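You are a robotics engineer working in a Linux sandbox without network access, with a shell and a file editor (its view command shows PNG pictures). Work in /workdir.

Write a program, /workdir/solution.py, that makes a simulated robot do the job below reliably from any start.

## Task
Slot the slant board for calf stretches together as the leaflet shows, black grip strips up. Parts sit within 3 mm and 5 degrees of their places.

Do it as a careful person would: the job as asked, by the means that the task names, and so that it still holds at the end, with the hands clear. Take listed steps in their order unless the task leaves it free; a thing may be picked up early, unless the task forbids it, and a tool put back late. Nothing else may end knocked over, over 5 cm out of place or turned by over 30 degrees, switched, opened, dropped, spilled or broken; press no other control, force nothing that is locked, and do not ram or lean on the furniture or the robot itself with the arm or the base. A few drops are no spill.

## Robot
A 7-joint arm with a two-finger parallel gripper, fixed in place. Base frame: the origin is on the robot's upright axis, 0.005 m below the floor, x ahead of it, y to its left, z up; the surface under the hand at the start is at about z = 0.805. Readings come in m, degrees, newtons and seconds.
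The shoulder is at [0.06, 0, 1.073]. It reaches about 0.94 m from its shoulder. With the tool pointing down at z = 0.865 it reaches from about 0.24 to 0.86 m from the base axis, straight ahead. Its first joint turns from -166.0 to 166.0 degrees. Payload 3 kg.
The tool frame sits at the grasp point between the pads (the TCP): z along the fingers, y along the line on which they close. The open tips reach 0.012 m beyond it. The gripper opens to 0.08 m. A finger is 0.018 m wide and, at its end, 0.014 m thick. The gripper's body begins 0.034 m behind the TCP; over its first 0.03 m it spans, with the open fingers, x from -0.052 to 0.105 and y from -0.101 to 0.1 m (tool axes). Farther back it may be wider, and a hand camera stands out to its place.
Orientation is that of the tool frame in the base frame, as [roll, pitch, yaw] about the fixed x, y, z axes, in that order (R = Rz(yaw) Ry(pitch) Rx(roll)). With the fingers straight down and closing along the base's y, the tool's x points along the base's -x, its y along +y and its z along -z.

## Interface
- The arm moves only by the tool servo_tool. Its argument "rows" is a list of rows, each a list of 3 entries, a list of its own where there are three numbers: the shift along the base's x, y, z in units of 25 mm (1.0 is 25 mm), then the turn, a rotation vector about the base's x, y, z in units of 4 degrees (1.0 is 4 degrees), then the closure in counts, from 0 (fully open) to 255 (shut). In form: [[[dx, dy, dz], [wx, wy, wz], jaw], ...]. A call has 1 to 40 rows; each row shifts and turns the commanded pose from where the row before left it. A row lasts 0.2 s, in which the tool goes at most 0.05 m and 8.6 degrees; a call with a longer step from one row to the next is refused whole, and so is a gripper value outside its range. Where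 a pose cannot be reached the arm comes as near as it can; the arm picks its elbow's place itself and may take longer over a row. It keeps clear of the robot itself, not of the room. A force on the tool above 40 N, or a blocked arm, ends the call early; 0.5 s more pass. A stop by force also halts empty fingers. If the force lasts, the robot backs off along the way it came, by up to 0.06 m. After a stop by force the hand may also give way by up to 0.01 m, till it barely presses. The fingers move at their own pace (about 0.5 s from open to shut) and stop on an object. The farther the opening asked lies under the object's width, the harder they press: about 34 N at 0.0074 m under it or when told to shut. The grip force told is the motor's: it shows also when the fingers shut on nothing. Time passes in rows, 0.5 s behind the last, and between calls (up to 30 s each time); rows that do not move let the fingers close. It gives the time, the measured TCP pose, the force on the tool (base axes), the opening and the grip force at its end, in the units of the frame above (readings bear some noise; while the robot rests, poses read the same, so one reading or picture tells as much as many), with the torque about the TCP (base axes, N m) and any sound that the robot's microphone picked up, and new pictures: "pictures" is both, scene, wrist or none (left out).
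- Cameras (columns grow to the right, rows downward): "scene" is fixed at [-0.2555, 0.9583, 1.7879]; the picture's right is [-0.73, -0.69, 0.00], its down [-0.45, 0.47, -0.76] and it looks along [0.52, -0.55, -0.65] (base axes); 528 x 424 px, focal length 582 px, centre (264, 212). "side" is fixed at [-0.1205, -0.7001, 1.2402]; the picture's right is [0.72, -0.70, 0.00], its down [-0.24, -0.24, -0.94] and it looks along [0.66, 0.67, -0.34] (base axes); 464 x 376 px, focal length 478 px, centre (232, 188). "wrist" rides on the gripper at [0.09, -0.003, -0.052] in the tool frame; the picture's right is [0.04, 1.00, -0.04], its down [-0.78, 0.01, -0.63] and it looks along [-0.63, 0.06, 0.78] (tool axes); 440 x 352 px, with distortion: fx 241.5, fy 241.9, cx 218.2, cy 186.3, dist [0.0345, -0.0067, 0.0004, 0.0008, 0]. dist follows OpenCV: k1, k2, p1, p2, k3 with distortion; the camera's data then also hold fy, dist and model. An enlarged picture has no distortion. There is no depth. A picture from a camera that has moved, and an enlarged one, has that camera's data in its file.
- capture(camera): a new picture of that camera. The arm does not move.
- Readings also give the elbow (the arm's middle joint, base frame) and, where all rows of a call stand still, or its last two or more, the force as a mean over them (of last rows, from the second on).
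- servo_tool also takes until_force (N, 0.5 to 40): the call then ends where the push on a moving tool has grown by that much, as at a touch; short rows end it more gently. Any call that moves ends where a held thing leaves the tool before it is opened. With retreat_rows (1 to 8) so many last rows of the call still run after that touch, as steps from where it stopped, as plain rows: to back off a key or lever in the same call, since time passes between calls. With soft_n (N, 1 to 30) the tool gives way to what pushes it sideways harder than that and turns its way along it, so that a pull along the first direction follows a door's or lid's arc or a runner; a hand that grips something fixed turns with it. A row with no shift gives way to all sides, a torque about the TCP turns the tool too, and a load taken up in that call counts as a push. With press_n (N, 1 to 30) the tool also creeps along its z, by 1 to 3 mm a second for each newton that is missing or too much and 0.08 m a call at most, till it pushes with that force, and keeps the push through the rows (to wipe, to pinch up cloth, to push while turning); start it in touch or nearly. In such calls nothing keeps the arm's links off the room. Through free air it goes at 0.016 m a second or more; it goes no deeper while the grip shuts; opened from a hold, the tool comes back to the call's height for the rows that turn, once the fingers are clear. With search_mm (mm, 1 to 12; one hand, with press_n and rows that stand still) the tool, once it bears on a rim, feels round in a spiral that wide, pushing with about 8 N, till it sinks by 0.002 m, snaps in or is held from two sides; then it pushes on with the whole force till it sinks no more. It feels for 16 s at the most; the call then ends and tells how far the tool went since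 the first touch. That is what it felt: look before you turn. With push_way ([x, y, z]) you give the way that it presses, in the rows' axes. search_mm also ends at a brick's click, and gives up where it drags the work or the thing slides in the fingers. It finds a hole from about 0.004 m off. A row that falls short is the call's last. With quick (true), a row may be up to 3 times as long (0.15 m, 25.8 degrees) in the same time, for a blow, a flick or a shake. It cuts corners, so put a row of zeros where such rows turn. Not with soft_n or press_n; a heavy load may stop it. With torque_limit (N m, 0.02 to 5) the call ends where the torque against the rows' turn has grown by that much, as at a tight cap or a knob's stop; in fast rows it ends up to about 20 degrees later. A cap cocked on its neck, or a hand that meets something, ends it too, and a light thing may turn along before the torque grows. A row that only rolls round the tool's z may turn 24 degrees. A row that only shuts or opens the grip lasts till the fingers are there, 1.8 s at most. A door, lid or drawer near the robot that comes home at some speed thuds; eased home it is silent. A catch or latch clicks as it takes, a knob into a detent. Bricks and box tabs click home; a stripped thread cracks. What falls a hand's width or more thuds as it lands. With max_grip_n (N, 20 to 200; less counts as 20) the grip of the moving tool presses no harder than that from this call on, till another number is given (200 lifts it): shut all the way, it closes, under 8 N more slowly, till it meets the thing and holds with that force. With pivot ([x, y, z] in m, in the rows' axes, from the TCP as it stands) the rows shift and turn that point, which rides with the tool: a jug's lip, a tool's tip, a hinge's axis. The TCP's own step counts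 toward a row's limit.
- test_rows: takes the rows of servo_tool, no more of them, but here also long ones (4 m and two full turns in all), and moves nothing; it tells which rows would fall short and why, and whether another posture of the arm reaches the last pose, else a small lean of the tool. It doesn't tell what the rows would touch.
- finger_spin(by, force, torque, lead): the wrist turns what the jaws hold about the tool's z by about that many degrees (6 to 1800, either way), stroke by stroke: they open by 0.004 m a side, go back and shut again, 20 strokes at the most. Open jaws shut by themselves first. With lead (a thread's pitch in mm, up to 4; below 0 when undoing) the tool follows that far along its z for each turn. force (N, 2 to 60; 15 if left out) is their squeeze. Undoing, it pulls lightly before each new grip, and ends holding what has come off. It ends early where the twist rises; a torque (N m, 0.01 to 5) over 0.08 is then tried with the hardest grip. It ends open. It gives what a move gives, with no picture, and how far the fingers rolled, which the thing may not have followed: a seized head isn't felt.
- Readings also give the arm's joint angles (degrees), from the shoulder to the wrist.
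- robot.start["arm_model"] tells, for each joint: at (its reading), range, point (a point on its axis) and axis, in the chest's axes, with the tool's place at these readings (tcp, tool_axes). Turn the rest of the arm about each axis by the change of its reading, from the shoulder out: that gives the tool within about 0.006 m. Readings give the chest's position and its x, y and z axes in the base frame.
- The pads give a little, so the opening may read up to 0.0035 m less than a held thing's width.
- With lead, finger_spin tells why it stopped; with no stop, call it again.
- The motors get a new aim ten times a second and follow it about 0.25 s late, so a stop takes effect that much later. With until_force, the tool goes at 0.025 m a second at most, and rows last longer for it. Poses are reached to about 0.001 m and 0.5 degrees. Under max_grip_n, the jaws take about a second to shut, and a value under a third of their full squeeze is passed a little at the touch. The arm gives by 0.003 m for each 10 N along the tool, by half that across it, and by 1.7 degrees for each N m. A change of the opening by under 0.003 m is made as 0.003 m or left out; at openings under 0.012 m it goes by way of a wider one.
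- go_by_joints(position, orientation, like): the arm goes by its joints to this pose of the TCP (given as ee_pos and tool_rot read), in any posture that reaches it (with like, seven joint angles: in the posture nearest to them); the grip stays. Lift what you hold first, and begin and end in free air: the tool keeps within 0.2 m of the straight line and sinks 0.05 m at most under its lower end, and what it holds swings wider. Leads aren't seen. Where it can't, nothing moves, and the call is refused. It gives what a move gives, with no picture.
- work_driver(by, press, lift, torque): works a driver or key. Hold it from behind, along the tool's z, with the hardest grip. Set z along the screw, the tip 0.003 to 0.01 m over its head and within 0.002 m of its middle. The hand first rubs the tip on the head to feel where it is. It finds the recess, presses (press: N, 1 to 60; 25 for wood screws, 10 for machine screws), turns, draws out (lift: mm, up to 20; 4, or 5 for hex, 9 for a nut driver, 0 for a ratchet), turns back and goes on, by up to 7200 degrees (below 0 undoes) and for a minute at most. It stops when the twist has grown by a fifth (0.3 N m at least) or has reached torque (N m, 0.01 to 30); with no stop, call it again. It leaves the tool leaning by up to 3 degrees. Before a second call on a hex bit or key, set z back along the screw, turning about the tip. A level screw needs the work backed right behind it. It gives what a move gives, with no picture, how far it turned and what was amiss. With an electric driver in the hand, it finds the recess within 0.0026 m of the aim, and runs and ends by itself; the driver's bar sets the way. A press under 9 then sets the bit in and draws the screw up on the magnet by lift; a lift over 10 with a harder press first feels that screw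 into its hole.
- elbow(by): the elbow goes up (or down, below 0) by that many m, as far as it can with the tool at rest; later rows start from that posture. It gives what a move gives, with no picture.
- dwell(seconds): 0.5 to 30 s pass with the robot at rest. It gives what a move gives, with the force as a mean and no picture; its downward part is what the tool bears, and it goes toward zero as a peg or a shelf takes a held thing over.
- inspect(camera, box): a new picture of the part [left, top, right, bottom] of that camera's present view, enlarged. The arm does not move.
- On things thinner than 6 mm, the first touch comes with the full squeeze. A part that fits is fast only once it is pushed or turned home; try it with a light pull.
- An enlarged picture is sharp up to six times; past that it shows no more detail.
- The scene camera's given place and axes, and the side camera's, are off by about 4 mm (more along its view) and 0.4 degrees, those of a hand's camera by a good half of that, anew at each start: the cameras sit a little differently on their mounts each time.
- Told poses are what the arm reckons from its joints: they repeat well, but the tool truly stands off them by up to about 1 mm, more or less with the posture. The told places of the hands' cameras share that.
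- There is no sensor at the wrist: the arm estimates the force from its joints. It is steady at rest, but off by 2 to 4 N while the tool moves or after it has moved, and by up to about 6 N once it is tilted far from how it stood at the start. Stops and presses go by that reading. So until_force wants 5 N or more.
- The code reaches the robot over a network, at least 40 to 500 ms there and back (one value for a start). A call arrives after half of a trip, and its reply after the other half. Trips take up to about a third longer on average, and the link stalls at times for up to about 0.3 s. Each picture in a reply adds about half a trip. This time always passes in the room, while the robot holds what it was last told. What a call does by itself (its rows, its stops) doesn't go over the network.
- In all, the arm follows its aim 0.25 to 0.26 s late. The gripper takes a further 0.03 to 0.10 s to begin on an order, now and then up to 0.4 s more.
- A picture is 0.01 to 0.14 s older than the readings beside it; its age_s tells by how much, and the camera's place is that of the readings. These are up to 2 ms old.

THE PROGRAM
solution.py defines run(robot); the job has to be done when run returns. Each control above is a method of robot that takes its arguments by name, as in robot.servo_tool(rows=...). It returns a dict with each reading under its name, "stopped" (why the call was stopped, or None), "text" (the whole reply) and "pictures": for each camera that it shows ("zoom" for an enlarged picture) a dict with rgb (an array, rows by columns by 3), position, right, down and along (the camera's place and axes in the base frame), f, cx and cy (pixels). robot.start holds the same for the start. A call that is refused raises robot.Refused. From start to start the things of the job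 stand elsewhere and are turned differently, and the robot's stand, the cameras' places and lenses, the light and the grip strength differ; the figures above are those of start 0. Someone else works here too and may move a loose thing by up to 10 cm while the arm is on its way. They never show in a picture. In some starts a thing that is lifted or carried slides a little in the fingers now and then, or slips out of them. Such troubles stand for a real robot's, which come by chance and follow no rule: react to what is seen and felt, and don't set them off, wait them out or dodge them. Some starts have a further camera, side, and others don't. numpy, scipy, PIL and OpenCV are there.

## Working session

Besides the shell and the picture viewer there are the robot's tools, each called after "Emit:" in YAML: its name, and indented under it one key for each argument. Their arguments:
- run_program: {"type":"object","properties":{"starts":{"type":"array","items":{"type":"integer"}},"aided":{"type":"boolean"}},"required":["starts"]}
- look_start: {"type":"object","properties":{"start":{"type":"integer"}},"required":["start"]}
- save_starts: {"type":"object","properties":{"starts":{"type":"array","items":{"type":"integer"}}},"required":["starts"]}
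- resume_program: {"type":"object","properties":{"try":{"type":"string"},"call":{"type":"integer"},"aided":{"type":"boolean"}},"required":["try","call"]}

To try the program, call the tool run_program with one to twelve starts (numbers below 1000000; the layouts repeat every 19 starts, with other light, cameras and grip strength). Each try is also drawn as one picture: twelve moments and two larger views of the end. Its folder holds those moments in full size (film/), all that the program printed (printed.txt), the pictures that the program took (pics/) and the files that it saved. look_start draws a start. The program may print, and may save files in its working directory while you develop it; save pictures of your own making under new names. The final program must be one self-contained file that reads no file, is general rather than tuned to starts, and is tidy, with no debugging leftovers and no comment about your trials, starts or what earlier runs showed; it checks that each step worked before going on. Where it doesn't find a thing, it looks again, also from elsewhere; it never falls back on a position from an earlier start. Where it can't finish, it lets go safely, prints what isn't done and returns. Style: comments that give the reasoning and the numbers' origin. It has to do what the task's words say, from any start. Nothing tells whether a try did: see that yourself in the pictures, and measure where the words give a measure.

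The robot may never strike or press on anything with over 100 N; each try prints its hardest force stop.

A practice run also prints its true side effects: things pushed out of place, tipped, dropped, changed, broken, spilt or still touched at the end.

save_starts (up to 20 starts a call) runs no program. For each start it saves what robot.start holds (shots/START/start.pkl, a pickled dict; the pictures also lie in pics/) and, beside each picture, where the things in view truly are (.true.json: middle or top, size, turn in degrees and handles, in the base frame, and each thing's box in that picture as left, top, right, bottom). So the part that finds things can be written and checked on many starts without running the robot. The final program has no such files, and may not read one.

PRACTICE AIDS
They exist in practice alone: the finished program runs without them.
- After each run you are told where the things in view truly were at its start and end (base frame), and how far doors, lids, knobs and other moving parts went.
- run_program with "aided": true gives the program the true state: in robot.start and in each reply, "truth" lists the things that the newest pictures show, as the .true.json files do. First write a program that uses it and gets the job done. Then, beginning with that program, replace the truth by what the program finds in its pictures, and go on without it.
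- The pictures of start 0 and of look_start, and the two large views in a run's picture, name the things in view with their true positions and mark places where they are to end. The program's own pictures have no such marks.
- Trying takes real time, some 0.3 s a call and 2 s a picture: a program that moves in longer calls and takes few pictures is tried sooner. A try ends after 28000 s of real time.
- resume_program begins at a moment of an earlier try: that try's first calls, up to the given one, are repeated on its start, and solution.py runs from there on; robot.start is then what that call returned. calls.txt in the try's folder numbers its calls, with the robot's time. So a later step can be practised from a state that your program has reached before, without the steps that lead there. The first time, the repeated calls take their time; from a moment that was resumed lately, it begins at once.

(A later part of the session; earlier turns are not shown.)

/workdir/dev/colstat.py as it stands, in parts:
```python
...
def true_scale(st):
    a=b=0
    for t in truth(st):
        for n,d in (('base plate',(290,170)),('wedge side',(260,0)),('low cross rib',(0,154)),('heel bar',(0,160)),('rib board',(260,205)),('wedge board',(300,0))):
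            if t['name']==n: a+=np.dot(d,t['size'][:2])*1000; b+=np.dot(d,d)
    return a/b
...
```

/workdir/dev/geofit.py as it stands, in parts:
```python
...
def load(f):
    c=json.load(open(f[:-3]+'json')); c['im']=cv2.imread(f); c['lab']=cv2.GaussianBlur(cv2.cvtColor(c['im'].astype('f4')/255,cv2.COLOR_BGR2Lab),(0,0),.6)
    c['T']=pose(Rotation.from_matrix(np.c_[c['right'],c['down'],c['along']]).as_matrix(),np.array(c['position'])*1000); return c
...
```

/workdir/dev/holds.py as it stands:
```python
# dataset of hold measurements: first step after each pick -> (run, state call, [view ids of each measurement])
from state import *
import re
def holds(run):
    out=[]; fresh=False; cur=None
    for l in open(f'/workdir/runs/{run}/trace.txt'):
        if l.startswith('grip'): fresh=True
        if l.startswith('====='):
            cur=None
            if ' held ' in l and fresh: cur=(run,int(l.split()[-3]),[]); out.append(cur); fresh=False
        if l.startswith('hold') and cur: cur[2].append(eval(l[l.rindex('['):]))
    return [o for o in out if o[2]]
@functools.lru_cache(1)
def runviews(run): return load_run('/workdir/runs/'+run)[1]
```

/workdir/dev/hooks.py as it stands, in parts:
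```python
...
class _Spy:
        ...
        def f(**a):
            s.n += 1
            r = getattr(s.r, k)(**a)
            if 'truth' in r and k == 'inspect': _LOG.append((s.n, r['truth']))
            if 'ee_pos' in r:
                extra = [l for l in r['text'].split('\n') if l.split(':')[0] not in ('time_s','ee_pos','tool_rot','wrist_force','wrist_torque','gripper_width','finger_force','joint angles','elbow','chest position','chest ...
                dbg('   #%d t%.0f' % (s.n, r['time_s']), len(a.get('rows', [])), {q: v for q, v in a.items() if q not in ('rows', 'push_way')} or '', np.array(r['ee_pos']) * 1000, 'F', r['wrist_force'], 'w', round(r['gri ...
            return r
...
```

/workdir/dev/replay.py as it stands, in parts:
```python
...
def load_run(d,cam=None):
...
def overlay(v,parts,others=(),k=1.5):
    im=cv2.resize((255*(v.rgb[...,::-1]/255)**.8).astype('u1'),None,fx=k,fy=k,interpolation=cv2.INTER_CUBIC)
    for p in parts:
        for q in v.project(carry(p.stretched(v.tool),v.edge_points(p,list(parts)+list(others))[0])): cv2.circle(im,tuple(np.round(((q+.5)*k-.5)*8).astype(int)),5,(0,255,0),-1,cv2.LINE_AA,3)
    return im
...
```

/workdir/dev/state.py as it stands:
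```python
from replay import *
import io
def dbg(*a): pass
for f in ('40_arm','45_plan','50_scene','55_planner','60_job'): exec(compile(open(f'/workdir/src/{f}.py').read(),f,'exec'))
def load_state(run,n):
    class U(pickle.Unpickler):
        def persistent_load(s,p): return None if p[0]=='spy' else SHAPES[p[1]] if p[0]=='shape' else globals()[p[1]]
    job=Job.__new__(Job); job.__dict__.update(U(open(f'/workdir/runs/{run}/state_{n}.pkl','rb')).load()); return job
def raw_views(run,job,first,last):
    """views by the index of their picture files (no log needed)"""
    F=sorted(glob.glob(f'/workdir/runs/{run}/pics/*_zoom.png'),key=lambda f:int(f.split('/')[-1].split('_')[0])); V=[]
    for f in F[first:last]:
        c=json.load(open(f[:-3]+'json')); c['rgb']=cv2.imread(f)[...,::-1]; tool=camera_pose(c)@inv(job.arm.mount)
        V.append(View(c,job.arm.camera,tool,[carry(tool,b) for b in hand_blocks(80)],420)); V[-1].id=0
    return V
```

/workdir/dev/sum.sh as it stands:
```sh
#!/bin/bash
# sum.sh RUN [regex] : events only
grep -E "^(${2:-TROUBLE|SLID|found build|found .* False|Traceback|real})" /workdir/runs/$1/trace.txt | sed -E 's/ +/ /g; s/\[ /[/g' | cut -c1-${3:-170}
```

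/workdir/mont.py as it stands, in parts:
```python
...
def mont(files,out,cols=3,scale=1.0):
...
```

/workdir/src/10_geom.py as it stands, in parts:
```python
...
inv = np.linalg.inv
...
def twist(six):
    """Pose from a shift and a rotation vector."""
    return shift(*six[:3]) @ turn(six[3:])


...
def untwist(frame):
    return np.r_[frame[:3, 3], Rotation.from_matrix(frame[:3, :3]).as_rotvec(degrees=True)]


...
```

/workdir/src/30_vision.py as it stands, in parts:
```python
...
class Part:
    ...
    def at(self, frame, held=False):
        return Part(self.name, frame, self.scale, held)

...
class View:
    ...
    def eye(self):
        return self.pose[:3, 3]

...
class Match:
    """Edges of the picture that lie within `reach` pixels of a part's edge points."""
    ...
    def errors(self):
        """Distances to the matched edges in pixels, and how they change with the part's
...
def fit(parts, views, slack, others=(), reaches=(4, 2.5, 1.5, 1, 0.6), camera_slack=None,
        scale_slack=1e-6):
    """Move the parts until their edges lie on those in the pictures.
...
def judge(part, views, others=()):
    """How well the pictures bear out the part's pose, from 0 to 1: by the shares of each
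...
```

Emit:
run_program:
  starts: [21,32,30,39,43,46,48,55]

```text
start 21: the program ran to its end; ended at 820 s after 471 calls; force stops 0; side effects: none; picture: runs/020_start21/film.png
truly, at the start (base frame, m): base plate middle [0.459, 0.376, 0.809], turned -50.0 degrees; low cross rib middle [0.635, 0.239, 0.84], turned 122.0 degrees; tall cross rib middle [0.672, 0.181, 0.86], turned 122.0 degrees; wedge side middle [0.597, 0.496, 0.878], turned 126.0 degrees; wedge side middle [0.657, 0.54, 0.878], turned 126.0 degrees; heel bar middle [0.713, 0.102, 0.825], turned -60.0 degrees; tread slat middle [0.131, 0.733, 0.812], turned -91.0 degrees; tread slat middle [0.231, 0.647, 0.815], turned 157.0 degrees; tread slat middle [0.308, 0.617, 0.815], turned 146.0 degrees; tread slat middle [0.331, 0.553, 0.815], turned 142.0 degrees; tread slat middle [0.746, -0.018, 0.813], turned 54.0 degrees; rib board middle [0.692, 0.149, 0.81], turned -58.0 degrees; add key middle [0.842, 0.233, 0.857], slid to -0.0 (shut 0.0, open 0.002); wedge board middle [0.627, 0.518, 0.811], turned -54.0 degrees
truly, at the end (base frame, m): base plate middle [0.459, 0.376, 0.809], turned -50.0 degrees; low cross rib middle [0.425, 0.417, 0.837], turned 130.0 degrees; tall cross rib middle [0.517, 0.306, 0.858], turned 130.0 degrees; wedge side middle [0.414, 0.339, 0.89], turned -50.0 degrees; wedge side middle [0.504, 0.413, 0.89], turned -50.0 degrees; heel bar middle [0.377, 0.476, 0.878], turned -50.0 degrees; tread slat middle [0.468, 0.365, 0.92], turned 130.0 degrees; tread slat middle [0.436, 0.403, 0.902], turned 130.0 degrees; tread slat middle [0.404, 0.442, 0.884], turned 130.0 degrees; tread slat middle [0.532, 0.288, 0.956], turned -50.0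 degrees; tread slat middle [0.5, 0.327, 0.938], turned 130.0 degrees; tread board middle [0.274, 0.632, 0.802], turned -44.0 degrees; wedge board middle [0.627, 0.518, 0.811], turned -54.0 degrees; middle bench drawer middle [0.55, 0.451, 0.667], slid to 0.0 (shut 0.0, open 0.36); yoga block middle [0.403, 0.865, 0.836], turned -9.0 degrees
truly, parts that move: add key slides from 0 (shut) to 2 (open) mm: -0 at the start, -0 to -0 on the way, -0 at the end; middle bench drawer slides from 0 (shut) to 360 (open) mm: 0 at the start, 0 to 0 on the way, 0 at the end; start key slides from 0 (shut) to 2 (open) mm: -0 at the start, -0 to -0 on the way, -0 at the end; clear key slides from 0 (shut) to 2 (open) mm: -0 at the start, -0 to -0 on the way, -0 at the end; right bench drawer slides from 0 (shut) to 360 (open) mm: 0 at the start, 0 to 0 on the way, 0 at the end; left bench drawer slides from 0 (shut) to 360 (open) mm: 0 at the start, 0 to 0 on the way, 0 at the end
The slant board is put together.

start 32: the program ran to its end; ended at 894 s after 467 calls; force stops 0; side effects: none; picture: runs/020_start32/film.png
truly, at the start (base frame, m): base plate middle [0.506, 0.336, 0.803], turned -45.0 degrees; low cross rib middle [0.641, 0.154, 0.833], turned 131.0 degrees; tall cross rib middle [0.686, 0.102, 0.854], turned 131.0 degrees; wedge side middle [0.627, 0.472, 0.871], turned 126.0 degrees; wedge side middle [0.686, 0.516, 0.871], turned 126.0 degrees; heel bar middle [0.711, 0.036, 0.818], turned 128.0 degrees; tread slat middle [0.158, 0.73, 0.805], turned -149.0 degrees; tread slat middle [0.29, 0.645, 0.809], turned -37.0 degrees; tread slat middle [0.343, 0.583, 0.809], turned 141.0 degrees; tread slat middle [0.394, 0.517,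 0.809], turned 128.0 degrees; tread slat middle [0.799, -0.072, 0.806], turned 177.0 degrees; tread board middle [0.321, 0.597, 0.796], turned -54.0 degrees
truly, at the end (base frame, m): base plate middle [0.506, 0.335, 0.803], turned -45.0 degrees; low cross rib middle [0.469, 0.372, 0.831], turned 134.0 degrees; tall cross rib middle [0.569, 0.271, 0.852], turned 135.0 degrees; wedge side middle [0.464, 0.294, 0.884], turned -45.0 degrees; wedge side middle [0.547, 0.375, 0.884], turned -45.0 degrees; heel bar middle [0.416, 0.426, 0.872], turned 135.0 degrees; tread slat middle [0.586, 0.254, 0.949], turned 134.0 degrees; tread slat middle [0.515, 0.324, 0.913], turned -46.0 degrees; tread slat middle [0.446, 0.395, 0.877], turned 135.0 degrees; tread slat middle [0.481, 0.36, 0.895], turned 135.0 degrees; tread slat middle [0.551, 0.289, 0.931], turned 134.0 degrees; tread board middle [0.321, 0.597, 0.796], turned -54.0 degrees; wedge board middle [0.659, 0.497, 0.805], turned -55.0 degrees; middle bench drawer middle [0.579, 0.406, 0.66], slid to 0.0 (shut 0.0, open 0.36); slant board leaflet middle [0.78, 0.638, 0.925], turned -53.0 degrees; yoga block middle [0.445, 0.836, 0.83], turned 29.0 degrees
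truly, parts that move: middle bench drawer slides from 0 (shut) to 360 (open) mm: 0 at the start, 0 to 0 on the way, 0 at the end; add key slides from 0 (shut) to 2 (open) mm: -0 at the start, -0 to -0 on the way, -0 at the end; start key slides from 0 (shut) to 2 (open) mm: -0 at the start, -0 to -0 on the way, -0 at the end; clear key slides from 0 (shut) to 2 (open) mm: -0 at the start, -0 to -0 on the way, -0 at the end; mat spray trigger turns from 0 (shut) to 20 (open) degrees: -0 at the start, -0 to -0 on the way, -0 at the end; left bench drawer slides from 0 (shut) to 360 (open) mm: 0 at the start, 0 to 0 on the way, 0 at the end
The slant board is put together.

start 30: the program ran to its end; ended at 734 s after 429 calls; force stops 0; side effects: none; picture: runs/020_start30/film.png
truly, at the start (base frame, m): base plate middle [0.381, 0.291, 0.809], turned 127.0 degrees; low cross rib middle [0.52, 0.14, 0.837], turned 137.0 degrees; tall cross rib middle [0.567, 0.096, 0.857], turned 137.0 degrees; wedge side middle [0.525, 0.383, 0.873], turned 133.0 degrees; wedge side middle [0.575, 0.43, 0.873], turned 133.0 degrees; heel bar middle [0.639, 0.05, 0.823], turned -38.0 degrees; tread slat middle [0.072, 0.599, 0.815], turned 102.0 degrees; tread slat middle [0.164, 0.559, 0.815], turned 137.0 degrees; tread slat middle [0.195, 0.511, 0.815], turned 136.0 degrees; tread slat middle [0.247, 0.477, 0.815], turned 128.0 degrees; tread slat middle [0.762, -0.092, 0.807], turned -41.0 degrees; rib board middle [0.592, 0.073, 0.81], turned -43.0 degrees
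truly, at the end (base frame, m): base plate middle [0.381, 0.292, 0.809], turned 127.0 degrees; low cross rib middle [0.411, 0.252, 0.836], turned 127.0 degrees; tall cross rib middle [0.33, 0.358, 0.855], turned 127.0 degrees; wedge side middle [0.337, 0.259, 0.885], turned 127.0 degrees; wedge side middle [0.424, 0.325, 0.885], turned 127.0 degrees; heel bar middle [0.454, 0.196, 0.873], turned -53.0 degrees; tread slat middle [0.345, 0.339, 0.929], turned -53.0 degrees; tread slat middle [0.373, 0.302, 0.912], turned 127.0 degrees; tread slat middle [0.401, 0.265, 0.895], turned 127.0 degrees; tread slat middle [0.429, 0.228, 0.878], turned 127.0 degrees; tread slat middle [0.317, 0.376, 0.946], turned -53.0 degrees; wedge board middle [0.55, 0.407, 0.811], turned -47.0 degrees; rib board middle [0.592, 0.073, 0.81], turned -43.0 degrees; middle bench drawer middle [0.458, 0.366, 0.667], slid to 0.0 (shut 0.0, open 0.36); add key middle [0.754, 0.153, 0.857], slid to -0.0 (shut 0.0, open 0.002); slant board leaflet middle [0.689, 0.559, 0.931], turned -48.0 degrees
truly, parts that move: start key slides from 0 (shut) to 2 (open) mm: -0 at the start, -0 to -0 on the way, -0 at the end; add key slides from 0 (shut) to 2 (open) mm: -0 at the start, -0 to -0 on the way, -0 at the end; clear key slides from 0 (shut) to 2 (open) mm: -0 at the start, -0 to -0 on the way, -0 at the end; middle bench drawer slides from 0 (shut) to 360 (open) mm: 0 at the start, 0 to 0 on the way, 0 at the end; mat spray trigger turns from 0 (shut) to 20 (open) degrees: -0 at the start, -0 to -0 on the way, -0 at the end; left bench drawer slides from 0 (shut) to 360 (open) mm: 59.9 at the start, 59.9 to 59.9 on the way, 59.9 at the end
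The slant board is put together.

start 39: the program ran to its end; ended at 1599 s after 682 calls; force stops 0; side effects: none; picture: runs/020_start39/film.png
truly, at the start (base frame, m): base plate middle [0.547, 0.068, 0.819], turned -98.0 degrees; low cross rib middle [0.528, -0.159, 0.85], turned 87.0 degrees; tall cross rib middle [0.527, -0.228, 0.871], turned 89.0 degrees; wedge side middle [0.702, 0.02, 0.888], turned 88.0 degrees; wedge side middle [0.777, 0.017, 0.888], turned 88.0 degrees; heel bar middle [0.499, -0.297, 0.835], turned 113.0 degrees; tread slat middle [0.499, 0.584, 0.822], turned -48.0 degrees; tread slat middle [0.526, 0.445, 0.825], turned 100.0 degrees; tread slat middle [0.505, 0.372, 0.825], turned 97.0 degrees; tread slat middle [0.511, 0.308, 0.825], turned 90.0 degrees; tread slat middle [0.493, -0.431, 0.823], turned 121.0 degrees; tread board middle [0.521, 0.399, 0.812], turned -90.0 degrees
truly, at the end (base frame, m): base plate middle [0.543, 0.062, 0.819], turned -98.0 degrees; low cross rib middle [0.55, 0.115, 0.848], turned 83.0 degrees; tall cross rib middle [0.53, -0.027, 0.869], turned -97.0 degrees; wedge side middle [0.701, 0.02, 0.888], turned 89.0 degrees; wedge side middle [0.496, -0.651, 0.88], turned 75.0 degrees; heel bar middle [0.499, -0.297, 0.835], turned 113.0 degrees; tread slat middle [0.499, 0.584, 0.822], turned -48.0 degrees; tread slat middle [0.526, 0.445, 0.825], turned 100.0 degrees; tread slat middle [0.505, 0.372, 0.825], turned 97.0 degrees; tread slat middle [0.511, 0.308, 0.825], turned 90.0 degrees; tread slat middle [0.493, -0.431, 0.823], turned 121.0 degrees; resistance band middle [0.79, -0.647, 0.811], its own corners [[0.66, -0.727, 0.809], [0.853, -0.688, 0.813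], [0.848, -0.571, 0.811], [0.655, -0.609, 0.809]], 29% lying open; right bench drawer middle [0.613, -0.688, 0.677], slid to 0.0 (shut 0.0, open 0.36); hold timer middle [0.691, -0.337, 0.837], turned -91.0 degrees; sweat towel middle [0.733, -0.865, 0.819], its own corners [[0.662, -0.992, 0.811], [0.671, -0.994, 0.817], [0.68, -0.998, 0.823], [0.661, -0.981, 0.828]], 26% lying open; stretch strap middle [0.846, -0.492, 0.828], its own corners [[0.683, -0.457, 0.81], [0.876, -0.514, 0.809], [0.876, -0.513, 0.849], [0.684, -0.417, 0.81]], 21% lying open
truly, parts that move: mat spray trigger turns from 0 (shut) to 20 (open) degrees: -0 at the start, -0 to -0 on the way, -0 at the end; add key slides from 0 (shut) to 2 (open) mm: -0 at the start, -0 to -0 on the way, -0 at the end; start key slides from 0 (shut) to 2 (open) mm: -0 at the start, -0 to -0 on the way, -0 at the end; clear key slides from 0 (shut) to 2 (open) mm: -0 at the start, -0 to -0 on the way, -0 at the end; middle bench drawer slides from 0 (shut) to 360 (open) mm: 43.2 at the start, 43.2 to 43.2 on the way, 43.2 at the end; left bench drawer slides from 0 (shut) to 360 (open) mm: 0 at the start, 0 to 0 on the way, 0 at the end; right bench drawer slides from 0 (shut) to 360 (open) mm: 0 at the start, 0 to 0 on the way, 0 at the end
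Trouble: the tall rib does not go in.
Trouble: the tall rib does not go in.
Trouble: the tall rib does not go in.
Trouble: the wedge does not go in.
Trouble: the wedge does not go in.
Trouble: the wedge does not go in.
Trouble: the wedge does not go in.
Trouble: the wedge does not go in.
Not done. Still to be put in: wedge, wedge, heel bar, slat, slat, slat, slat, slat

start 43: the program ran to its end; ended at 1059 s after 606 calls; force stops 0; side effects: none; picture: runs/020_start43/film.png
truly, at the start (base frame, m): base plate middle [0.525, 0.199, 0.804], turned -85.0 degrees; low cross rib middle [0.531, -0.013, 0.834], turned 93.0 degrees; tall cross rib middle [0.534, -0.079, 0.854], turned 93.0 degrees; wedge side middle [0.685, 0.204, 0.871], turned 100.0 degrees; wedge side middle [0.755, 0.216, 0.871], turned 100.0 degrees; heel bar middle [0.546, -0.125, 0.82], turned 104.0 degrees; tread slat middle [0.472, 0.66, 0.808], turned 41.0 degrees; tread slat middle [0.47, 0.537, 0.811], turned 88.0 degrees; tread slat middle [0.49, 0.48, 0.811], turned 89.0 degrees; tread slat middle [0.474, 0.424, 0.811], turned 92.0 degrees; tread slat middle [0.556, -0.234, 0.811], turned -120.0 degrees; rib board middle [0.536, -0.115, 0.805], turned -87.0 degrees; add key middle [0.72, -0.145, 0.853], slid to -0.0 (shut 0.0, open 0.002); start key middle [0.723, -0.185, 0.853], slid to -0.0 (shut 0.0, open 0.002); hold timer middle [0.717, -0.186, 0.823], turned -85.0 degrees; clear key middle [0.727, -0.225, 0.853], slid to -0.0 (shut 0.0, open 0.002)
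truly, at the end (base frame, m): base plate middle [0.454, 0.208, 0.804], turned -86.0 degrees; low cross rib middle [0.451, 0.259, 0.832], turned 94.0 degrees; tall cross rib middle [0.46, 0.122, 0.852], turned 94.0 degrees; wedge side middle [0.398, 0.204, 0.883], turned -86.0 degrees; wedge side middle [0.511, 0.212, 0.883], turned -86.0 degrees; heel bar middle [0.446, 0.332, 0.871], turned 94.0 degrees; tread slat middle [0.456, 0.195, 0.911], turned -86.0 degrees; tread slat middle [0.452, 0.243, 0.894], turned 94.0 degrees; tread slat middle [0.449, 0.29, 0.876], turned 94.0 degrees; tread slat middle [0.462, 0.099, 0.946], turned -86.0 degrees; tread slat middle [0.459, 0.147, 0.929], turned -86.0 degrees; tread board middle [0.49, 0.51, 0.798], turned -91.0 degrees; wedge board middle [0.72, 0.21, 0.806], turned -80.0 degrees; middle bench drawer middle [0.607, 0.201, 0.663], slid to 0.0 (shut 0.0, open 0.36)
truly, parts that move: add key slides from 0 (shut) to 2 (open) mm: -0 at the start, -0 to -0 on the way, -0 at the end; start key slides from 0 (shut) to 2 (open) mm: -0 at the start, -0 to -0 on the way, -0 at the end; clear key slides from 0 (shut) to 2 (open) mm: -0 at the start, -0 to -0 on the way, -0 at the end; mat spray trigger turns from 0 (shut) to 20 (open) degrees: -0 at the start, -0 to -0 on the way, -0 at the end; middle bench drawer slides from 0 (shut) to 360 (open) mm: 0 at the start, 0 to 0 on the way, 0 at the end; right bench drawer slides from 0 (shut) to 360 (open) mm: 46.1 at the start, 46.1 to 46.1 on the way, 46.1 at the end; left bench drawer slides from 0 (shut) to 360 (open) mm: 0 at the start, 0 to 0 on the way, 0 at the end
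Trouble: the base plate has moved.
Trouble: the part has slipped out of the fingers.
Trouble: the part has slipped out of the fingers.
The slant board is put together.

start 46: the program ran to its end; ended at 830 s after 466 calls; force stops 0; side effects: none; picture: runs/020_start46/film.png
truly, at the start (base frame, m): base plate middle [0.357, 0.324, 0.805], turned -52.0 degrees; low cross rib middle [0.478, 0.151, 0.834], turned 135.0 degrees; tall cross rib middle [0.523, 0.106, 0.853], turned 136.0 degrees; wedge side middle [0.477, 0.434, 0.869], turned 130.0 degrees; wedge side middle [0.53, 0.477, 0.869], turned 130.0 degrees; heel bar middle [0.56, 0.052, 0.82], turned 116.0 degrees; tread slat middle [0.013, 0.73, 0.804], turned -65.0 degrees; tread slat middle [0.104, 0.556, 0.811], turned -46.0 degrees; tread slat middle [0.141, 0.508, 0.811], turned 126.0 degrees; tread slat middle [0.179, 0.463, 0.811], turned 130.0 degrees; tread slat middle [0.595, -0.037, 0.811], turned 134.0 degrees; wedge board middle [0.504, 0.455, 0.807], turned -50.0 degrees; add key middle [0.673, 0.2, 0.854], slid to -0.0 (shut 0.0, open 0.002); rib board middle [0.548, 0.082, 0.806], turned -45.0 degrees; start key middle [0.703, 0.173, 0.854], slid to -0.0 (shut 0.0, open 0.002); hold timer middle [0.699, 0.169, 0.825], turned -43.0 degrees
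truly, at the end (base frame, m): base plate middle [0.356, 0.323, 0.805], turned -52.0 degrees; low cross rib middle [0.326, 0.362, 0.832], turned 128.0 degrees; tall cross rib middle [0.407, 0.257, 0.851], turned 128.0 degrees; wedge side middle [0.313, 0.29, 0.881], turned -52.0 degrees; wedge side middle [0.398, 0.356, 0.881], turned -52.0 degrees; heel bar middle [0.283, 0.417, 0.869], turned 128.0 degrees; tread slat middle [0.392, 0.277, 0.925], turned -52.0 degrees; tread slat middle [0.336, 0.349, 0.891], turned -52.0 degrees; tread slat middle [0.307, 0.386, 0.874], turned 128.0 degrees; tread slat middle [0.42, 0.24, 0.941], turned 128.0 degrees; tread slat middle [0.363, 0.313, 0.908], turned 128.0 degrees; tread board middle [0.128, 0.55, 0.8], turned -49.0 degrees; wedge board middle [0.504, 0.456, 0.807], turned -50.0 degrees; middle bench drawer middle [0.417, 0.4, 0.664], slid to 0.0 (shut 0.0, open 0.36); yoga block middle [0.274, 0.797, 0.834], turned 12.0 degrees; slant board leaflet middle [0.633, 0.622, 0.928], turned -54.0 degrees
truly, parts that move: add key slides from 0 (shut) to 2 (open) mm: -0 at the start, -0 to -0 on the way, -0 at the end; start key slides from 0 (shut) to 2 (open) mm: -0 at the start, -0 to -0 on the way, -0 at the end; mat spray trigger turns from 0 (shut) to 20 (open) degrees: -0 at the start, -0 to -0 on the way, -0 at the end; clear key slides from 0 (shut) to 2 (open) mm: -0 at the start, -0 to -0 on the way, -0 at the end; middle bench drawer slides from 0 (shut) to 360 (open) mm: 0 at the start, 0 to 0 on the way, 0 at the end; right bench drawer slides from 0 (shut) to 360 (open) mm: 0 at the start, 0 to 0 on the way, 0 at the end; left bench drawer slides from 0 (shut) to 360 (open) mm: 0 at the start, 0 to 0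 on the way, 0 at the end
The slant board is put together.

start 48: the program ran to its end; ended at 768 s after 481 calls; force stops 0; side effects: none; picture: runs/020_start48/film.png
truly, at the start (base frame, m): base plate middle [0.457, 0.355, 0.814], turned -41.0 degrees; low cross rib middle [0.603, 0.207, 0.842], turned 131.0 degrees; tall cross rib middle [0.645, 0.159, 0.861], turned 131.0 degrees; wedge side middle [0.547, 0.471, 0.877], turned 131.0 degrees; wedge side middle [0.599, 0.516, 0.877], turned 131.0 degrees; heel bar middle [0.647, 0.075, 0.828], turned 146.0 degrees; tread slat middle [0.065, 0.658, 0.818], turned 52.0 degrees; tread slat middle [0.189, 0.633, 0.82], turned -35.0 degrees; tread slat middle [0.222, 0.559, 0.82], turned 145.0 degrees; tread slat middle [0.278, 0.534, 0.82], turned 137.0 degrees; tread slat middle [0.823, 0.066, 0.818], turned -123.0 degrees; rib board middle [0.667, 0.133, 0.815], turned -49.0 degrees
truly, at the end (base frame, m): base plate middle [0.426, 0.399, 0.814], turned -41.0 degrees; low cross rib middle [0.39, 0.431, 0.84], turned 139.0 degrees; tall cross rib middle [0.489, 0.345, 0.859], turned 139.0 degrees; wedge side middle [0.391, 0.358, 0.889], turned -41.0 degrees; wedge side middle [0.461, 0.44, 0.889], turned -41.0 degrees; heel bar middle [0.337, 0.476, 0.877], turned 139.0 degrees; tread slat middle [0.436, 0.391, 0.916], turned -41.0 degrees; tread slat middle [0.401, 0.42, 0.899], turned -41.0 degrees; tread slat middle [0.367, 0.45, 0.882], turned 139.0 degrees; tread slat middle [0.506, 0.331, 0.949], turned -41.0 degrees; tread slat middle [0.471, 0.361, 0.933], turned -41.0 degrees; tread board middle [0.219, 0.599, 0.808], turned -48.0 degrees; wedge board middle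 [0.573, 0.494, 0.816], turned -49.0 degrees; yoga block middle [0.35, 0.853, 0.842], turned 85.0 degrees; middle bench drawer middle [0.502, 0.43, 0.672], slid to -0.0 (shut 0.0, open 0.36); slant board leaflet middle [0.733, 0.624, 0.937], turned -49.0 degrees
truly, parts that move: add key slides from 0 (shut) to 2 (open) mm: -0 at the start, -0 to -0 on the way, -0 at the end; mat spray trigger turns from 0 (shut) to 20 (open) degrees: -0 at the start, -0 to -0 on the way, -0 at the end; middle bench drawer slides from 0 (shut) to 360 (open) mm: -0 at the start, -0 to -0 on the way, -0 at the end; start key slides from 0 (shut) to 2 (open) mm: -0 at the start, -0 to -0 on the way, -0 at the end; clear key slides from 0 (shut) to 2 (open) mm: -0 at the start, -0 to -0 on the way, -0 at the end; right bench drawer slides from 0 (shut) to 360 (open) mm: 0 at the start, 0 to 0 on the way, 0 at the end; left bench drawer slides from 0 (shut) to 360 (open) mm: 0 at the start, 0 to 0 on the way, 0 at the end
Trouble: the base plate has moved.
The slant board is put together.

start 55: the program ran to its end; ended at 809 s after 466 calls; force stops 0; side effects: none; picture: runs/020_start55/film.png
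truly, at the start (base frame, m): base plate middle [0.349, 0.416, 0.814], turned -39.0 degrees; low cross rib middle [0.496, 0.272, 0.84], turned 130.0 degrees; tall cross rib middle [0.534, 0.226, 0.858], turned 130.0 degrees; wedge side middle [0.413, 0.541, 0.874], turned 141.0 degrees; wedge side middle [0.453, 0.591, 0.874], turned 141.0 degrees; heel bar middle [0.584, 0.157, 0.827], turned 136.0 degrees; tread slat middle [-0.001, 0.744, 0.818], turned 24.0 degrees; tread slat middle [0.051, 0.62, 0.82], turned 160.0 degrees; tread slat middle [0.124, 0.577, 0.82], turned 144.0 degrees; tread slat middle [0.194, 0.563, 0.82], turned 152.0 degrees; tread slat middle [0.71, 0.047, 0.812], turned 45.0 degrees; rib board middle [0.555, 0.201, 0.814], turned -50.0 degrees; add key middle [0.69, 0.295, 0.863], slid to -0.0 (shut 0.0, open 0.002); wedge board middle [0.433, 0.566, 0.815], turned -39.0 degrees; start key middle [0.72, 0.268, 0.863], slid to -0.0 (shut 0.0, open 0.002); hold timer middle [0.716, 0.263, 0.833], turned -43.0 degrees
truly, at the end (base frame, m): base plate middle [0.351, 0.415, 0.814], turned -38.0 degrees; low cross rib middle [0.315, 0.444, 0.839], turned 141.0 degrees; tall cross rib middle [0.413, 0.367, 0.857], turned 141.0 degrees; wedge side middle [0.319, 0.376, 0.885], turned -38.0 degrees; wedge side middle [0.383, 0.455, 0.885], turned -38.0 degrees; heel bar middle [0.263, 0.485, 0.874], turned 141.0 degrees; tread slat middle [0.395, 0.381, 0.926], turned -39.0 degrees; tread slat middle [0.361, 0.408, 0.91], turned 141.0 degrees; tread slat middle [0.327, 0.435, 0.894], turned 141.0 degrees; tread slat middle [0.293, 0.462, 0.879], turned -39.0 degrees; tread slat middle [0.429, 0.354, 0.942], turned 141.0 degrees; wedge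 board middle [0.433, 0.566, 0.815], turned -39.0 degrees; tread board middle [0.104, 0.612, 0.808], turned -28.0 degrees; middle bench drawer middle [0.375, 0.478, 0.673], slid to 0.0 (shut 0.0, open 0.36); slant board leaflet middle [0.531, 0.743, 0.937], turned -40.0 degrees; yoga block middle [0.19, 0.871, 0.842], turned 41.0 degrees
truly, parts that move: add key slides from 0 (shut) to 2 (open) mm: -0 at the start, -0 to -0 on the way, -0 at the end; start key slides from 0 (shut) to 2 (open) mm: -0 at the start, -0 to -0 on the way, -0 at the end; clear key slides from 0 (shut) to 2 (open) mm: -0 at the start, -0 to -0 on the way, -0 at the end; middle bench drawer slides from 0 (shut) to 360 (open) mm: 0 at the start, 0 to 0 on the way, 0 at the end; mat spray trigger turns from 0 (shut) to 20 (open) degrees: -0 at the start, -0 to -0 on the way, -0 at the end
The slant board is put together.
```

```bash
cd /workdir; dev/sum.sh 020_start39 'plate |touch|camera' 150;  dev/sum.sh 020_start39 'TROUBLE|grip|SLID|hold|track|lowered|blocked|settled|stirred|build|   [a-z]' 130 | head -64
```

```text
plate [0.53, 0.92, 0.94, 0.24, 0.9, 0.8, 0.91] [548.32 67.56 832.18 0. -0.03 -97.12] 106.92 [-2.03 1.63 -5.36 -0.27 0.54 -0.46]
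touch 2.28 [-3.4 1.6 3.8]
plate 0.8 [548.4 67.5 830.9 -0.01 -0.07 -96.73] 106.65 [-2.39 0.36 -3.47 -0.36 0.66 -0.84]
camera scene 0.56 [0.63 0.29 -1.86 0.22 0.21 -0.88] 15
camera side 0.64 [1.52 -0.43 -0. -0.04 -0.01 -0.4 ] 16
track tall rib 0.85 [-4.84 -1.26 -0.51 -0.01 -0.37 0.47] [159, 161]
grip tall rib [0. 0. 13. 0. 0. 0.] roll 0 w 12.8 28.8 283.04 [-26.12 520.84 910.99 27.12 -0.31 0.21 0. ] None
track tall rib 0.8 [0.31 -0.48 -0.12 0.04 0.01 -0.15] [163]
hold 0.58 [0.58] [0.51 1.16 -0.39 -0.03 0.61 0.03] [168]
hold 0.53 [0.13, 0.86, 0.28] [-0.7 0.4 0.59 -0.09 0.71 0.07] [169, 170, 171]
SLID 0.62 [-3.48 0.08 -0.01 -0.1 -0.24 -0.2 ]
build 0.63 [0.51 -4.64 -0.77 0. -0. 0.12] [173, 175]
hold 0.72 [0.28, 0.73, 0.76] [1.13 0.64 0.16 -0.01 0.3 0.08] [178, 179, 180]
settled [-0.12 -0.28 15.68 -0.12 -0.43 15.43] aim 14.3 stop 0.0 0.0
stirred [0.83 0.05 13.1 0.83 0.04 13.39] aim 10.8 stop 0.0 0.0
lowered [1.09 0.12 12.09 1.09 0.11 12.78] aim 12.43 stop 0.0 0.0
lowered [-0.45 -0.43 12.18 -0.46 -0.44 11.94] aim 12.06 stop 0.0 0.0
lowered [-0.32 -0.74 11.2 -0.32 -0.88 11.49] aim 11.34 stop 0.0 0.0
lowered [-0.36 -0.5 10.74 -0.36 -0.65 10.76] aim 10.75 stop 0.0 0.0
lowered [-1.31 -0.59 10.31 -1.31 -0.74 10.2 ] aim 10.25 stop 0.0 0.0
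lowered [-0.35 0.04 9.03 -0.35 -0.1 9.45] aim 9.24 stop 0.0 0.0
lowered [-0.4 -0.04 9.1 -0.4 -0.19 9.39] aim 9.24 stop 0.0 0.0
lowered [-0.58 -0.01 8.8 -0.59 -0.15 9.09] aim 8.94 stop 0.0 0.0
TROUBLE the tall rib does not go in
hold 0.48 [0.48] [-0.08 0.49 0.57 -0.01 -0.16 0.02] [204]
hold 0.3 [0.5, 0.2, 0.26] [1.65 0.47 1.41 -0.01 -0.05 0.04] [205, 206, 207]
SLID 0.63 [3.02 -0.17 -1.6 -0.09 6.11 -0.06]
SLID 0.65 [3. -0.15 -1.52 -0.2 6.16 -0.11]
build 0.65 [1.05 -1.33 -0.38 0. -0. -0.6 ] [209, 211]
hold 0.67 [0.41, 0.83, 0.56] [-2.09 0.41 0.36 0.07 -0.15 0. ] [214, 215, 216]
settled [0.48 0.93 14.74 0.48 0.86 14.51] aim 14.3 stop 0.0 0.0
stirred [-0.51 0.15 14.47 -0.51 0.23 14.37] aim 10.8 stop 0.0 0.0
lowered [-0.36 0.41 14.3 -0.36 0.47 14.34] aim 14.32 stop 0.0 0.0
lowered [0.14 -0.12 12.56 0.14 0.12 12.86] aim 12.71 stop 0.0 0.0
lowered [-0.38 -0.56 11.93 -0.38 -0.56 12.09] aim 12.01 stop 0.0 0.0
lowered [-0.62 -0.4 12.01 -0.62 -0.41 11.63] aim 11.82 stop 0.0 0.0
lowered [-1.32 -0.88 11.68 -1.32 -0.88 11.17] aim 11.42 stop 0.0 0.0
lowered [0.45 0.13 9.87 0.45 -0.14 9.76] aim 9.81 stop 0.0 0.0
lowered [-0.38 0.27 9.81 -0.38 -0. 9.43] aim 9.62 stop 0.0 0.0
lowered [0.13 0.25 9.91 0.12 0.24 9.53] aim 9.72 stop 0.0 0.0
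TROUBLE the tall rib does not go in
hold 0.45 [0.45] [-0.81 0.04 0.84 -0. -0.62 0. ] [242]
hold 0.29 [0.48, 0.22, 0.27] [1.59 -0.08 1.05 -0. 0.21 0.02] [243, 244, 245]
SLID 0.66 [2.46 0.15 -1.54 -0.14 6.4 0.13]
SLID 0.66 [2.43 0.19 -1.57 -0.02 6.42 -0.02]
SLID 0.67 [2.38 0.28 -1.45 -0.1 6.55 -0.18]
SLID 0.69 [-1.41 0.63 -0.51 -0.06 6.83 -0.17]
build 0.59 [1.5 -2.2 -0.27 0. -0. -0.9 ] [247, 249]
hold 0.82 [0.23, 0.91, 0.74] [2.04 0.9 -0.07 0.08 0.09 -0.03] [252, 253, 254]
settled [0.45 -0.25 14.21 0.44 -0.14 14.43] aim 14.3 stop 0.0 0.0
stirred [-0.67 -0.11 13.61 -0.67 0.1 13.83] aim 10.8 stop 0.0 0.0
lowered [-0.56 -0.29 13. -0.56 -0.18 13.23] aim 13.12 stop 0.0 0.0
lowered [-0.25 -0.69 12.37 -0.26 -0.39 12.85] aim 12.61 stop 0.0 0.0
lowered [-0.91 -0.81 12.07 -0.91 -0.62 12.15] aim 12.11 stop 0.0 0.0
lowered [-2.01 -0.81 11.94 -2.01 -0.65 11.49] aim 11.72 stop 0.0 0.0
lowered [-1.32 -0.44 10.87 -1.32 -0.31 10.96] aim 10.91 stop 0.0 0.0
lowered [-0.84 -0.17 9.87 -0.84 0.06 9.96] aim 9.92 stop 0.0 0.0
lowered [-0.67 0.12 9.87 -0.67 0.22 9.96] aim 9.92 stop 0.0 0.0
lowered [-0.77 -0.29 9.6 -0.77 -0.05 9.83] aim 9.72 stop 0.0 0.0
TROUBLE the tall rib does not go in
hold 0.22 [0.22] [0.54 0. 0.04 0. 0.2 0.01] [278]
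hold 0.18 [0.08, 0.0, 0.2] [-1.47 0.1 -0.57 -0.02 -0.31 -0.02] [279, 280, 281]
SLID 0.85 [-7.54 0.57 -4.3 0.14 6.49 0. ]
lowered [0.14 -0.14 -0.02] [-0.54 -0.53 5.52]
track tall rib 0.94 [7.86 -1.18 -0.99 -0.04 -0.07 0.5 ] [289, 291]
grip tall rib [0. 0. 13. 0. 0. 180.] roll 0 w 12.8 28.8 100.63 [-55.11 705.47 899.03 -64.39 -0.08 0.01 0. ] None
track tall rib 0.82 [-1. 0.09 -0.07 -0.01 -0.03 0.02] [293]
hold 0.64 [0.64] [-0.51 -0.99 -0.23 0.03 -0.41 0.03] [298]
hold 0.58 [0.21, 0.9, 0.26] [0.17 -0.21 0.77 0.08 -0.52 0.08] [299, 300, 301]
```

```bash
cd /workdir/dev && for r in ../runs/020_* ../runs/018_start{12,15,18,22,25,26}; do echo ${r:12} $(grep -E "^plate " $r/trace.txt | sed -E 's/ +/ /g' | awk 'NR==1{printf "%s %s %s %s %s %s %s ", $2,$3,$4,$5,$6,$7,$8} NR==2{sub(/^.*\] [0-9.]+ \[/,"["); print}'); done; grep ^plates ../runs/020_start39/trace.txt; cat > t24.py <<'E'
from holds import *
run='020_start39'; L,D,ids,cam=load_run('/workdir/runs/'+run); W=[w[0] for w in L['views'] if w[3]==0]; V=[D[i] for i in W[6:13]]
sc=load_state(run,min(int(f.split('_')[-1][:-4]) for f in glob.glob(f'/workdir/runs/{run}/state_*'))).scene; p=sc.plate
mont([cv2.resize(overlay(v,[p],k=1),(352,282),interpolation=cv2.INTER_AREA) for v in (V[0],V[3],V[5])],'/workdir/pics/a.png',3)
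for v in V:
    q=p.at(p.pose); fit([q],[v],[10,10,10,.05,.05,3],(),(8,8,5,3,2,1,.6)); print(round(judge(p,[v]),2),round(judge(q,[v]),2),untwist(inv(p.pose)@q.pose))
for _ in range(3):
    fit([p],V,[10,10,15,.05,.05,3],reaches=(12,8,8,5,3,2,1,.6),scale_slack=.05,camera_slack=[2.5,2.5,5,.3,.3,.3]); print([round(float(judge(p,[v])),2) for v in V],untwist(p.pose),p.scale,untwist(cam.error))
E
python3 t24.py
```

```text
start21 [0.77, 0.97, 0.96, 0.96, 0.94, 0.93, 0.94] [-0.91 -1.52 0.97 -0.2 0.01 -0.08]
start30 [0.93, 0.93, 0.95, 0.96, 0.93, 0.93, 0.88] [ 3.99 -1.34 -2.55 -0.15 -0.13 -0.04]
start32 [0.84, 0.9, 0.94, 0.97, 0.94, 0.96, 0.9] [ 0.02 -0.98 -2.28 -0.04 0.2 -0.27]
start39 [0.53, 0.92, 0.94, 0.24, 0.9, 0.8, 0.91] [-2.39 0.36 -3.47 -0.36 0.66 -0.84]
start43 [0.93, 0.92, 0.94, 0.95, 0.93, 0.89, 0.87] [-2.4 0.37 -4.28 0.29 0.04 0.03]
start46 [0.92, 0.9, 0.94, 0.95, 0.93, 0.8, 0.9] [ 0.4 -1.16 -3. -0.12 0.05 -0.03]
start48 [0.96, 0.89, 0.97, 0.97, 0.88, 0.95, 0.94] [ 1.03 0.17 -2.86 0.01 -0.17 0.2 ]
start55 [0.96, 0.94, 0.97, 0.96, 0.95, 0.93, 0.91] [-0.68 -2.43 1.88 -0.19 0.14 -0.27]
start12 [0.91, 0.89, 0.92, 0.96, 0.93, 0.84, 0.9] [ 1.08 0.76 -1.74 0.1 0.25 0.02]
start15 [0.72, 0.89, 0.97, 0.96, 0.92, 0.86, 0.91] [ 1.03 -1.63 4.13 0.04 -0.37 -0.01]
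start18 [0.96, 0.93, 0.95, 0.95, 0.95, 0.9, 0.92] [ 1.16 -0.74 -1.11 -0.03 -0.17 0.21]
start22 [0.89, 0.9, 0.96, 0.97, 0.91, 0.9, 0.94] [ 0.57 1.4 3.96 0.18 -0.09 -0.23]
start25 [0.81, 0.96, 0.97, 0.95, 0.9, 0.93, 0.83] [-0.49 -1.47 5.36 -0.14 0.07 -0.27]
start26 [0.96, 0.94, 0.97, 0.96, 0.96, 0.87, 0.94] [-2.01 4.94 0.99 0.03 0.16 -0.01]
plates [(0.5, array([540.,  80., 822.]), 0.9680293694728415), (0.81, array([547.,  65., 827.]), 1.0664975930556582)]
0.7 0.96 [ 0.46 -0.62 -0.08  0.    0.   -0.18]
0.91 0.93 [-0.19  0.15  0.35  0.   -0.01 -0.02]
0.86 0.94 [-0.13  0.26 -0.55  0.01  0.    0.13]
0.26 0.9 [ 0.23 -3.19 -0.23  0.01  0.01  0.08]
0.69 0.6 [-0.39 -1.12  0.44  0.02 -0.01  0.07]
0.9 0.92 [-0.42  0.01  0.48 -0.    0.    0.12]
0.93 0.92 [ 0.19 -0.03 -0.17 -0.   -0.   -0.08]
[0.87, 0.91, 0.94, 0.27, 0.8, 0.74, 0.92] [548.41  67.53 831.94  -0.    -0.11 -96.63] 1.0692273688772522 [-2.29  0.59 -5.25 -0.4   0.67 -0.96]
[0.87, 0.91, 0.94, 0.27, 0.8, 0.75, 0.92] [548.41  67.55 831.97   0.01  -0.14 -96.58] 1.069287047357383 [-2.28  0.53 -5.3  -0.41  0.67 -1.  ]
[0.87, 0.91, 0.96, 0.26, 0.81, 0.74, 0.92] [548.39  67.56 831.97   0.02  -0.18 -96.57] 1.0693217466271174 [-2.27  0.51 -5.3  -0.41  0.67 -1.01]
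```

View /workdir/pics/a.png

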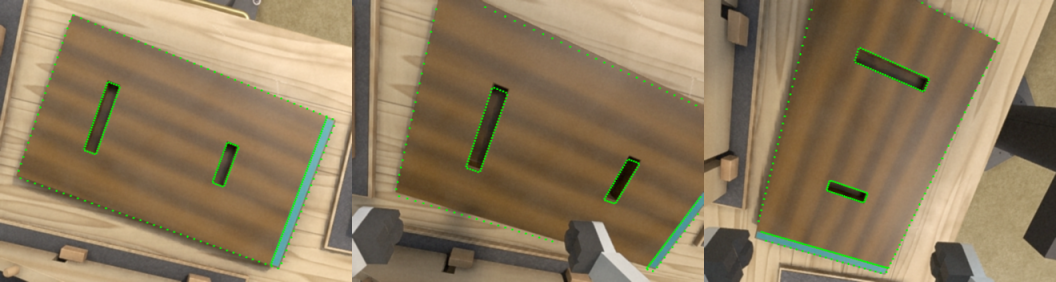

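```bash
cd /workdir/dev && grep -E "#(1[3-9]|2[0-9]) " ../runs/020_start39/trace.txt | grep -v "'s[ic]" | sed -E "s/\{.*\}//" | cut -c1-170; sed -i '/^mont/,$d' t24.py; cat >> t24.py <<'E'
P0=p.pose
for sel in ([0,1,2],[3,4,5,6],[0,1,2,4,5,6],[0,1,3,4,5,6],[0,1,2,3],[2,3,4,5,6],[0,2,3,4]):
    cam.error=np.eye(4); p.pose=P0; U=[V[k] for k in sel]
    for _ in range(2): fit([p],U,[10,10,15,.05,.05,3],reaches=(12,8,8,5,3,2,1,.6),scale_slack=.05,camera_slack=[2.5,2.5,5,.3,.3,.3])
    print(sel,[round(float(judge(p,[v])),2) for v in V],untwist(p.pose),round(p.scale,3),untwist(cam.error))
print(true_scale(1))
E
python3 t24.py
```

```text
   #13 t25 10  [ 606.9   67.  1141.3] F [-2.6, -2.2, -0.9] w 80.1 0.1 q [ 31  22 -30  78   8 111  -7] lag [-0.1 -0.2 -0.5] [ 0.2  0.  -0.2]
   #17 t30 18  [ 533.4   90.9 1076.6] F [-0.4, 1.5, -1.0] w 80.1 0.1 q [ 40 -12 -31 129   4  62  80] lag [ 0.7  0.  -0.2] [ 0.1  0.2 -0.1]
   #19 t34 17  [581.2 131.9 942. ] F [-1.2, -0.4, -1.1] w 80.1 0.1 q [ 39  16 -26 116   9  64   0] lag [ 0.4  0.1 -0. ] [-0.3 -0.1 -0.1]
   #21 t36 7  [561.5  -6.7 942.3] F [-1.1, 1.0, -1.7] w 80.1 0.0 q [ 33  11 -34 124   4  61 -11] lag [0.  0.2 0.3] [-0.1 -0.2 -0. ]
   #23 t38 9  [ 434.7   44.6 1051.2] F [-0.2, 1.1, -2.4] w 80.1 0.1 q [ 30 -37 -24 157 -19  49  14] lag [-0.7  0.2 -0.6] [-0.2 -0.  -0.1]
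   #24 t39 0  [ 435.1   44.1 1051.1] F [-0.1, 1.1, -3.2] w 80.1 0.0 q [ 22 -35 -16 157 -12  48   9] out of reach, approached as far as the arm can: row 1
   #26 t44 18  [ 551.    73.4 1010.4] F [-0.3, 0.8, -1.3] w 80.1 0.0 q [ 36  -3 -23 132 -20  54 -72] lag [ 0.2 -0.   0.2] [-0.   0.1  0.1]
   #28 t48 16  [ 619.1   66.9 1068.6] F [-2.4, 0.7, -3.6] w 80.1 0.2 q [  32    3  -26  115    1   62 -171] lag [0.1 0.2 0.7] [-0.4  0.1  0.1]
[0, 1, 2] [0.92, 0.92, 0.96, 0.09, 0.45, 0.27, 0.64] [548.86  67.61 834.47   0.01  -0.08 -97.28] 1.07 [-3.03  3.58 -7.68 -0.15  0.76 -0.29]
[3, 4, 5, 6] [0.02, 0.94, 0.56, 0.51, 0.88, 0.86, 0.73] [548.39  67.86 829.71  -0.03  -0.1  -98.17] 1.071 [-1.09  2.93 -3.33  0.1   0.17  0.51]
[0, 1, 2, 4, 5, 6] [0.89, 0.91, 0.95, 0.29, 0.85, 0.68, 0.92] [548.39  67.54 832.13  -0.    -0.13 -96.77] 1.069 [-2.55  0.85 -5.38 -0.38  0.68 -0.81]
[0, 1, 3, 4, 5, 6] [0.91, 0.92, 0.33, 0.27, 0.85, 0.38, 0.93] [548.37  67.47 832.59  -0.    -0.1  -96.8 ] 1.068 [-2.97  2.16 -5.37 -0.21  0.74 -0.77]
[0, 1, 2, 3] [0.92, 0.92, 0.78, 0.87, 0.58, 0.29, 0.8] [548.42  66.96 832.2    0.04  -0.05 -97.92] 1.066 [-4.23  3.31 -4.07 -0.11  0.74  0.36]
[2, 3, 4, 5, 6] [0.05, 0.94, 0.95, 0.91, 0.92, 0.8, 0.52] [548.16  67.88 830.53  -0.06  -0.1  -98.  ] 1.07 [-1.48  3.73 -3.58  0.17  0.28  0.41]
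[0, 2, 3, 4] [0.84, 0.2, 0.78, 0.83, 0.54, 0.08, 0.11] [544.99  70.18 832.89   0.06  -0.04 -97.84] 1.067 [-0.3   1.62 -5.82  0.01  0.72  0.17]
1.069273298439607
```

```bash
cd /workdir/dev && sed -i '/^P0=/,$d' t24.py; cat >> t24.py <<'E'
from scipy.optimize import least_squares
def analyse(run):
    L,D,ids,cam=load_run('/workdir/runs/'+run); W=[w[0] for w in L['views'] if w[3]==0]; V=[D[i] for i in W[6:13]]
    p=load_state(run,min(int(f.split('_')[-1][:-4]) for f in glob.glob(f'/workdir/runs/{run}/state_*'))).scene.plate; M=[]; P0=p.pose; s0=p.scale
    for v in V:
        q=p.at(p.pose)
        for _ in range(2): fit([q],[v],[10,10,10,1,1,3],(),(8,8,5,3,2,1,.6))
        m=Match(v,q,(),.6); m.part=p; M.append(m); v.f0=v.focal
    print(run,'f',round(cam.lens['f']) if cam.lens else '', untwist(P0)[[0,1,2,5]],untwist(cam.error))
    for wf in (1e4,1):
        def res(x,each=False):
            p.pose=P0@twist(np.r_[x[:3],0,0,x[3]]); p.scale=s0+x[4]/100; cam.error=twist(x[5:11]); R=[]
            for m in M: m.view.focal=m.view.f0*(1+x[11]/100); R.append(m.errors()[0]/m.per_mm*m.weights)
            return [np.sqrt(np.mean(r**2)) for r in R] if each else np.r_[np.concatenate(R),x[5:11]/[2.5,2.5,5,.3,.3,.3],x[11]*wf]
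        x=least_squares(res,np.zeros(12)).x; print('  ',np.array(res(x,True)),untwist(p.pose)[[0,1,2,5]],round(p.scale,3),x[5:])
for r in ('020_start39','018_start15','020_start21','020_start48'): analyse(r)
E
python3 t24.py; python3 -c "
import json,glob
for f in glob.glob('/workdir/shots/1/pics/*scene.true.json'): print([t for t in json.load(open(f)) if 'plate' in str(t)][:1])" | cut -c1-300
```

```text
020_start39 f  [548.4   67.5  830.9  -96.73] [-2.39  0.36 -3.47 -0.36  0.66 -0.84]
   [0.79 0.39 0.35 0.7  0.56 0.82 0.63] [548.11  67.6  832.25 -97.56] 1.068 [-2.86  2.97 -4.83 -0.08  0.61 -0.01  0.  ]
   [0.78 0.39 0.31 0.71 0.55 0.82 0.63] [548.11  67.59 832.22 -97.58] 1.067 [-2.87  2.94 -5.09 -0.08  0.61  0.    0.19]
018_start15 f  [558.94  38.02 819.08 -98.15] [ 1.03 -1.63  4.13  0.04 -0.37 -0.01]
   [0.37 0.35 0.22 0.22 0.47 0.33 0.31] [558.84  37.98 818.   -98.25] 0.931 [ 1.06 -2.48  5.25 -0.01 -0.4   0.08  0.  ]
   [0.33 0.35 0.22 0.2  0.47 0.32 0.31] [558.84  37.98 817.99 -98.25] 0.93 [ 0.97 -2.39  4.72  0.01 -0.38  0.09  0.38]
020_start21 f  [458.73 375.58 819.19 -50.29] [-0.91 -1.52  0.97 -0.2   0.01 -0.08]
   [0.31 0.29 0.15 0.18 0.33 0.34 0.33] [458.66 375.51 818.3  -50.29] 1.063 [-0.81 -2.21  1.92 -0.26 -0.01 -0.08 -0.  ]
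   [0.31 0.29 0.14 0.17 0.33 0.34 0.34] [458.66 375.51 818.31 -50.29] 1.063 [-0.8  -2.2   1.98 -0.26 -0.01 -0.08 -0.04]
020_start48 f  [456.77 355.69 823.52 -40.58] [ 1.03  0.17 -2.86  0.01 -0.17  0.2 ]
   [0.24 0.29 0.18 0.2  0.27 0.27 0.26] [456.76 355.68 823.54 -40.57] 0.975 [ 0.98  0.11 -2.84  0.   -0.16  0.2  -0.  ]
   [0.24 0.29 0.18 0.19 0.27 0.26 0.26] [456.76 355.68 823.54 -40.57] 0.975 [ 0.99  0.11 -2.78  0.   -0.16  0.2  -0.04]
[]
```

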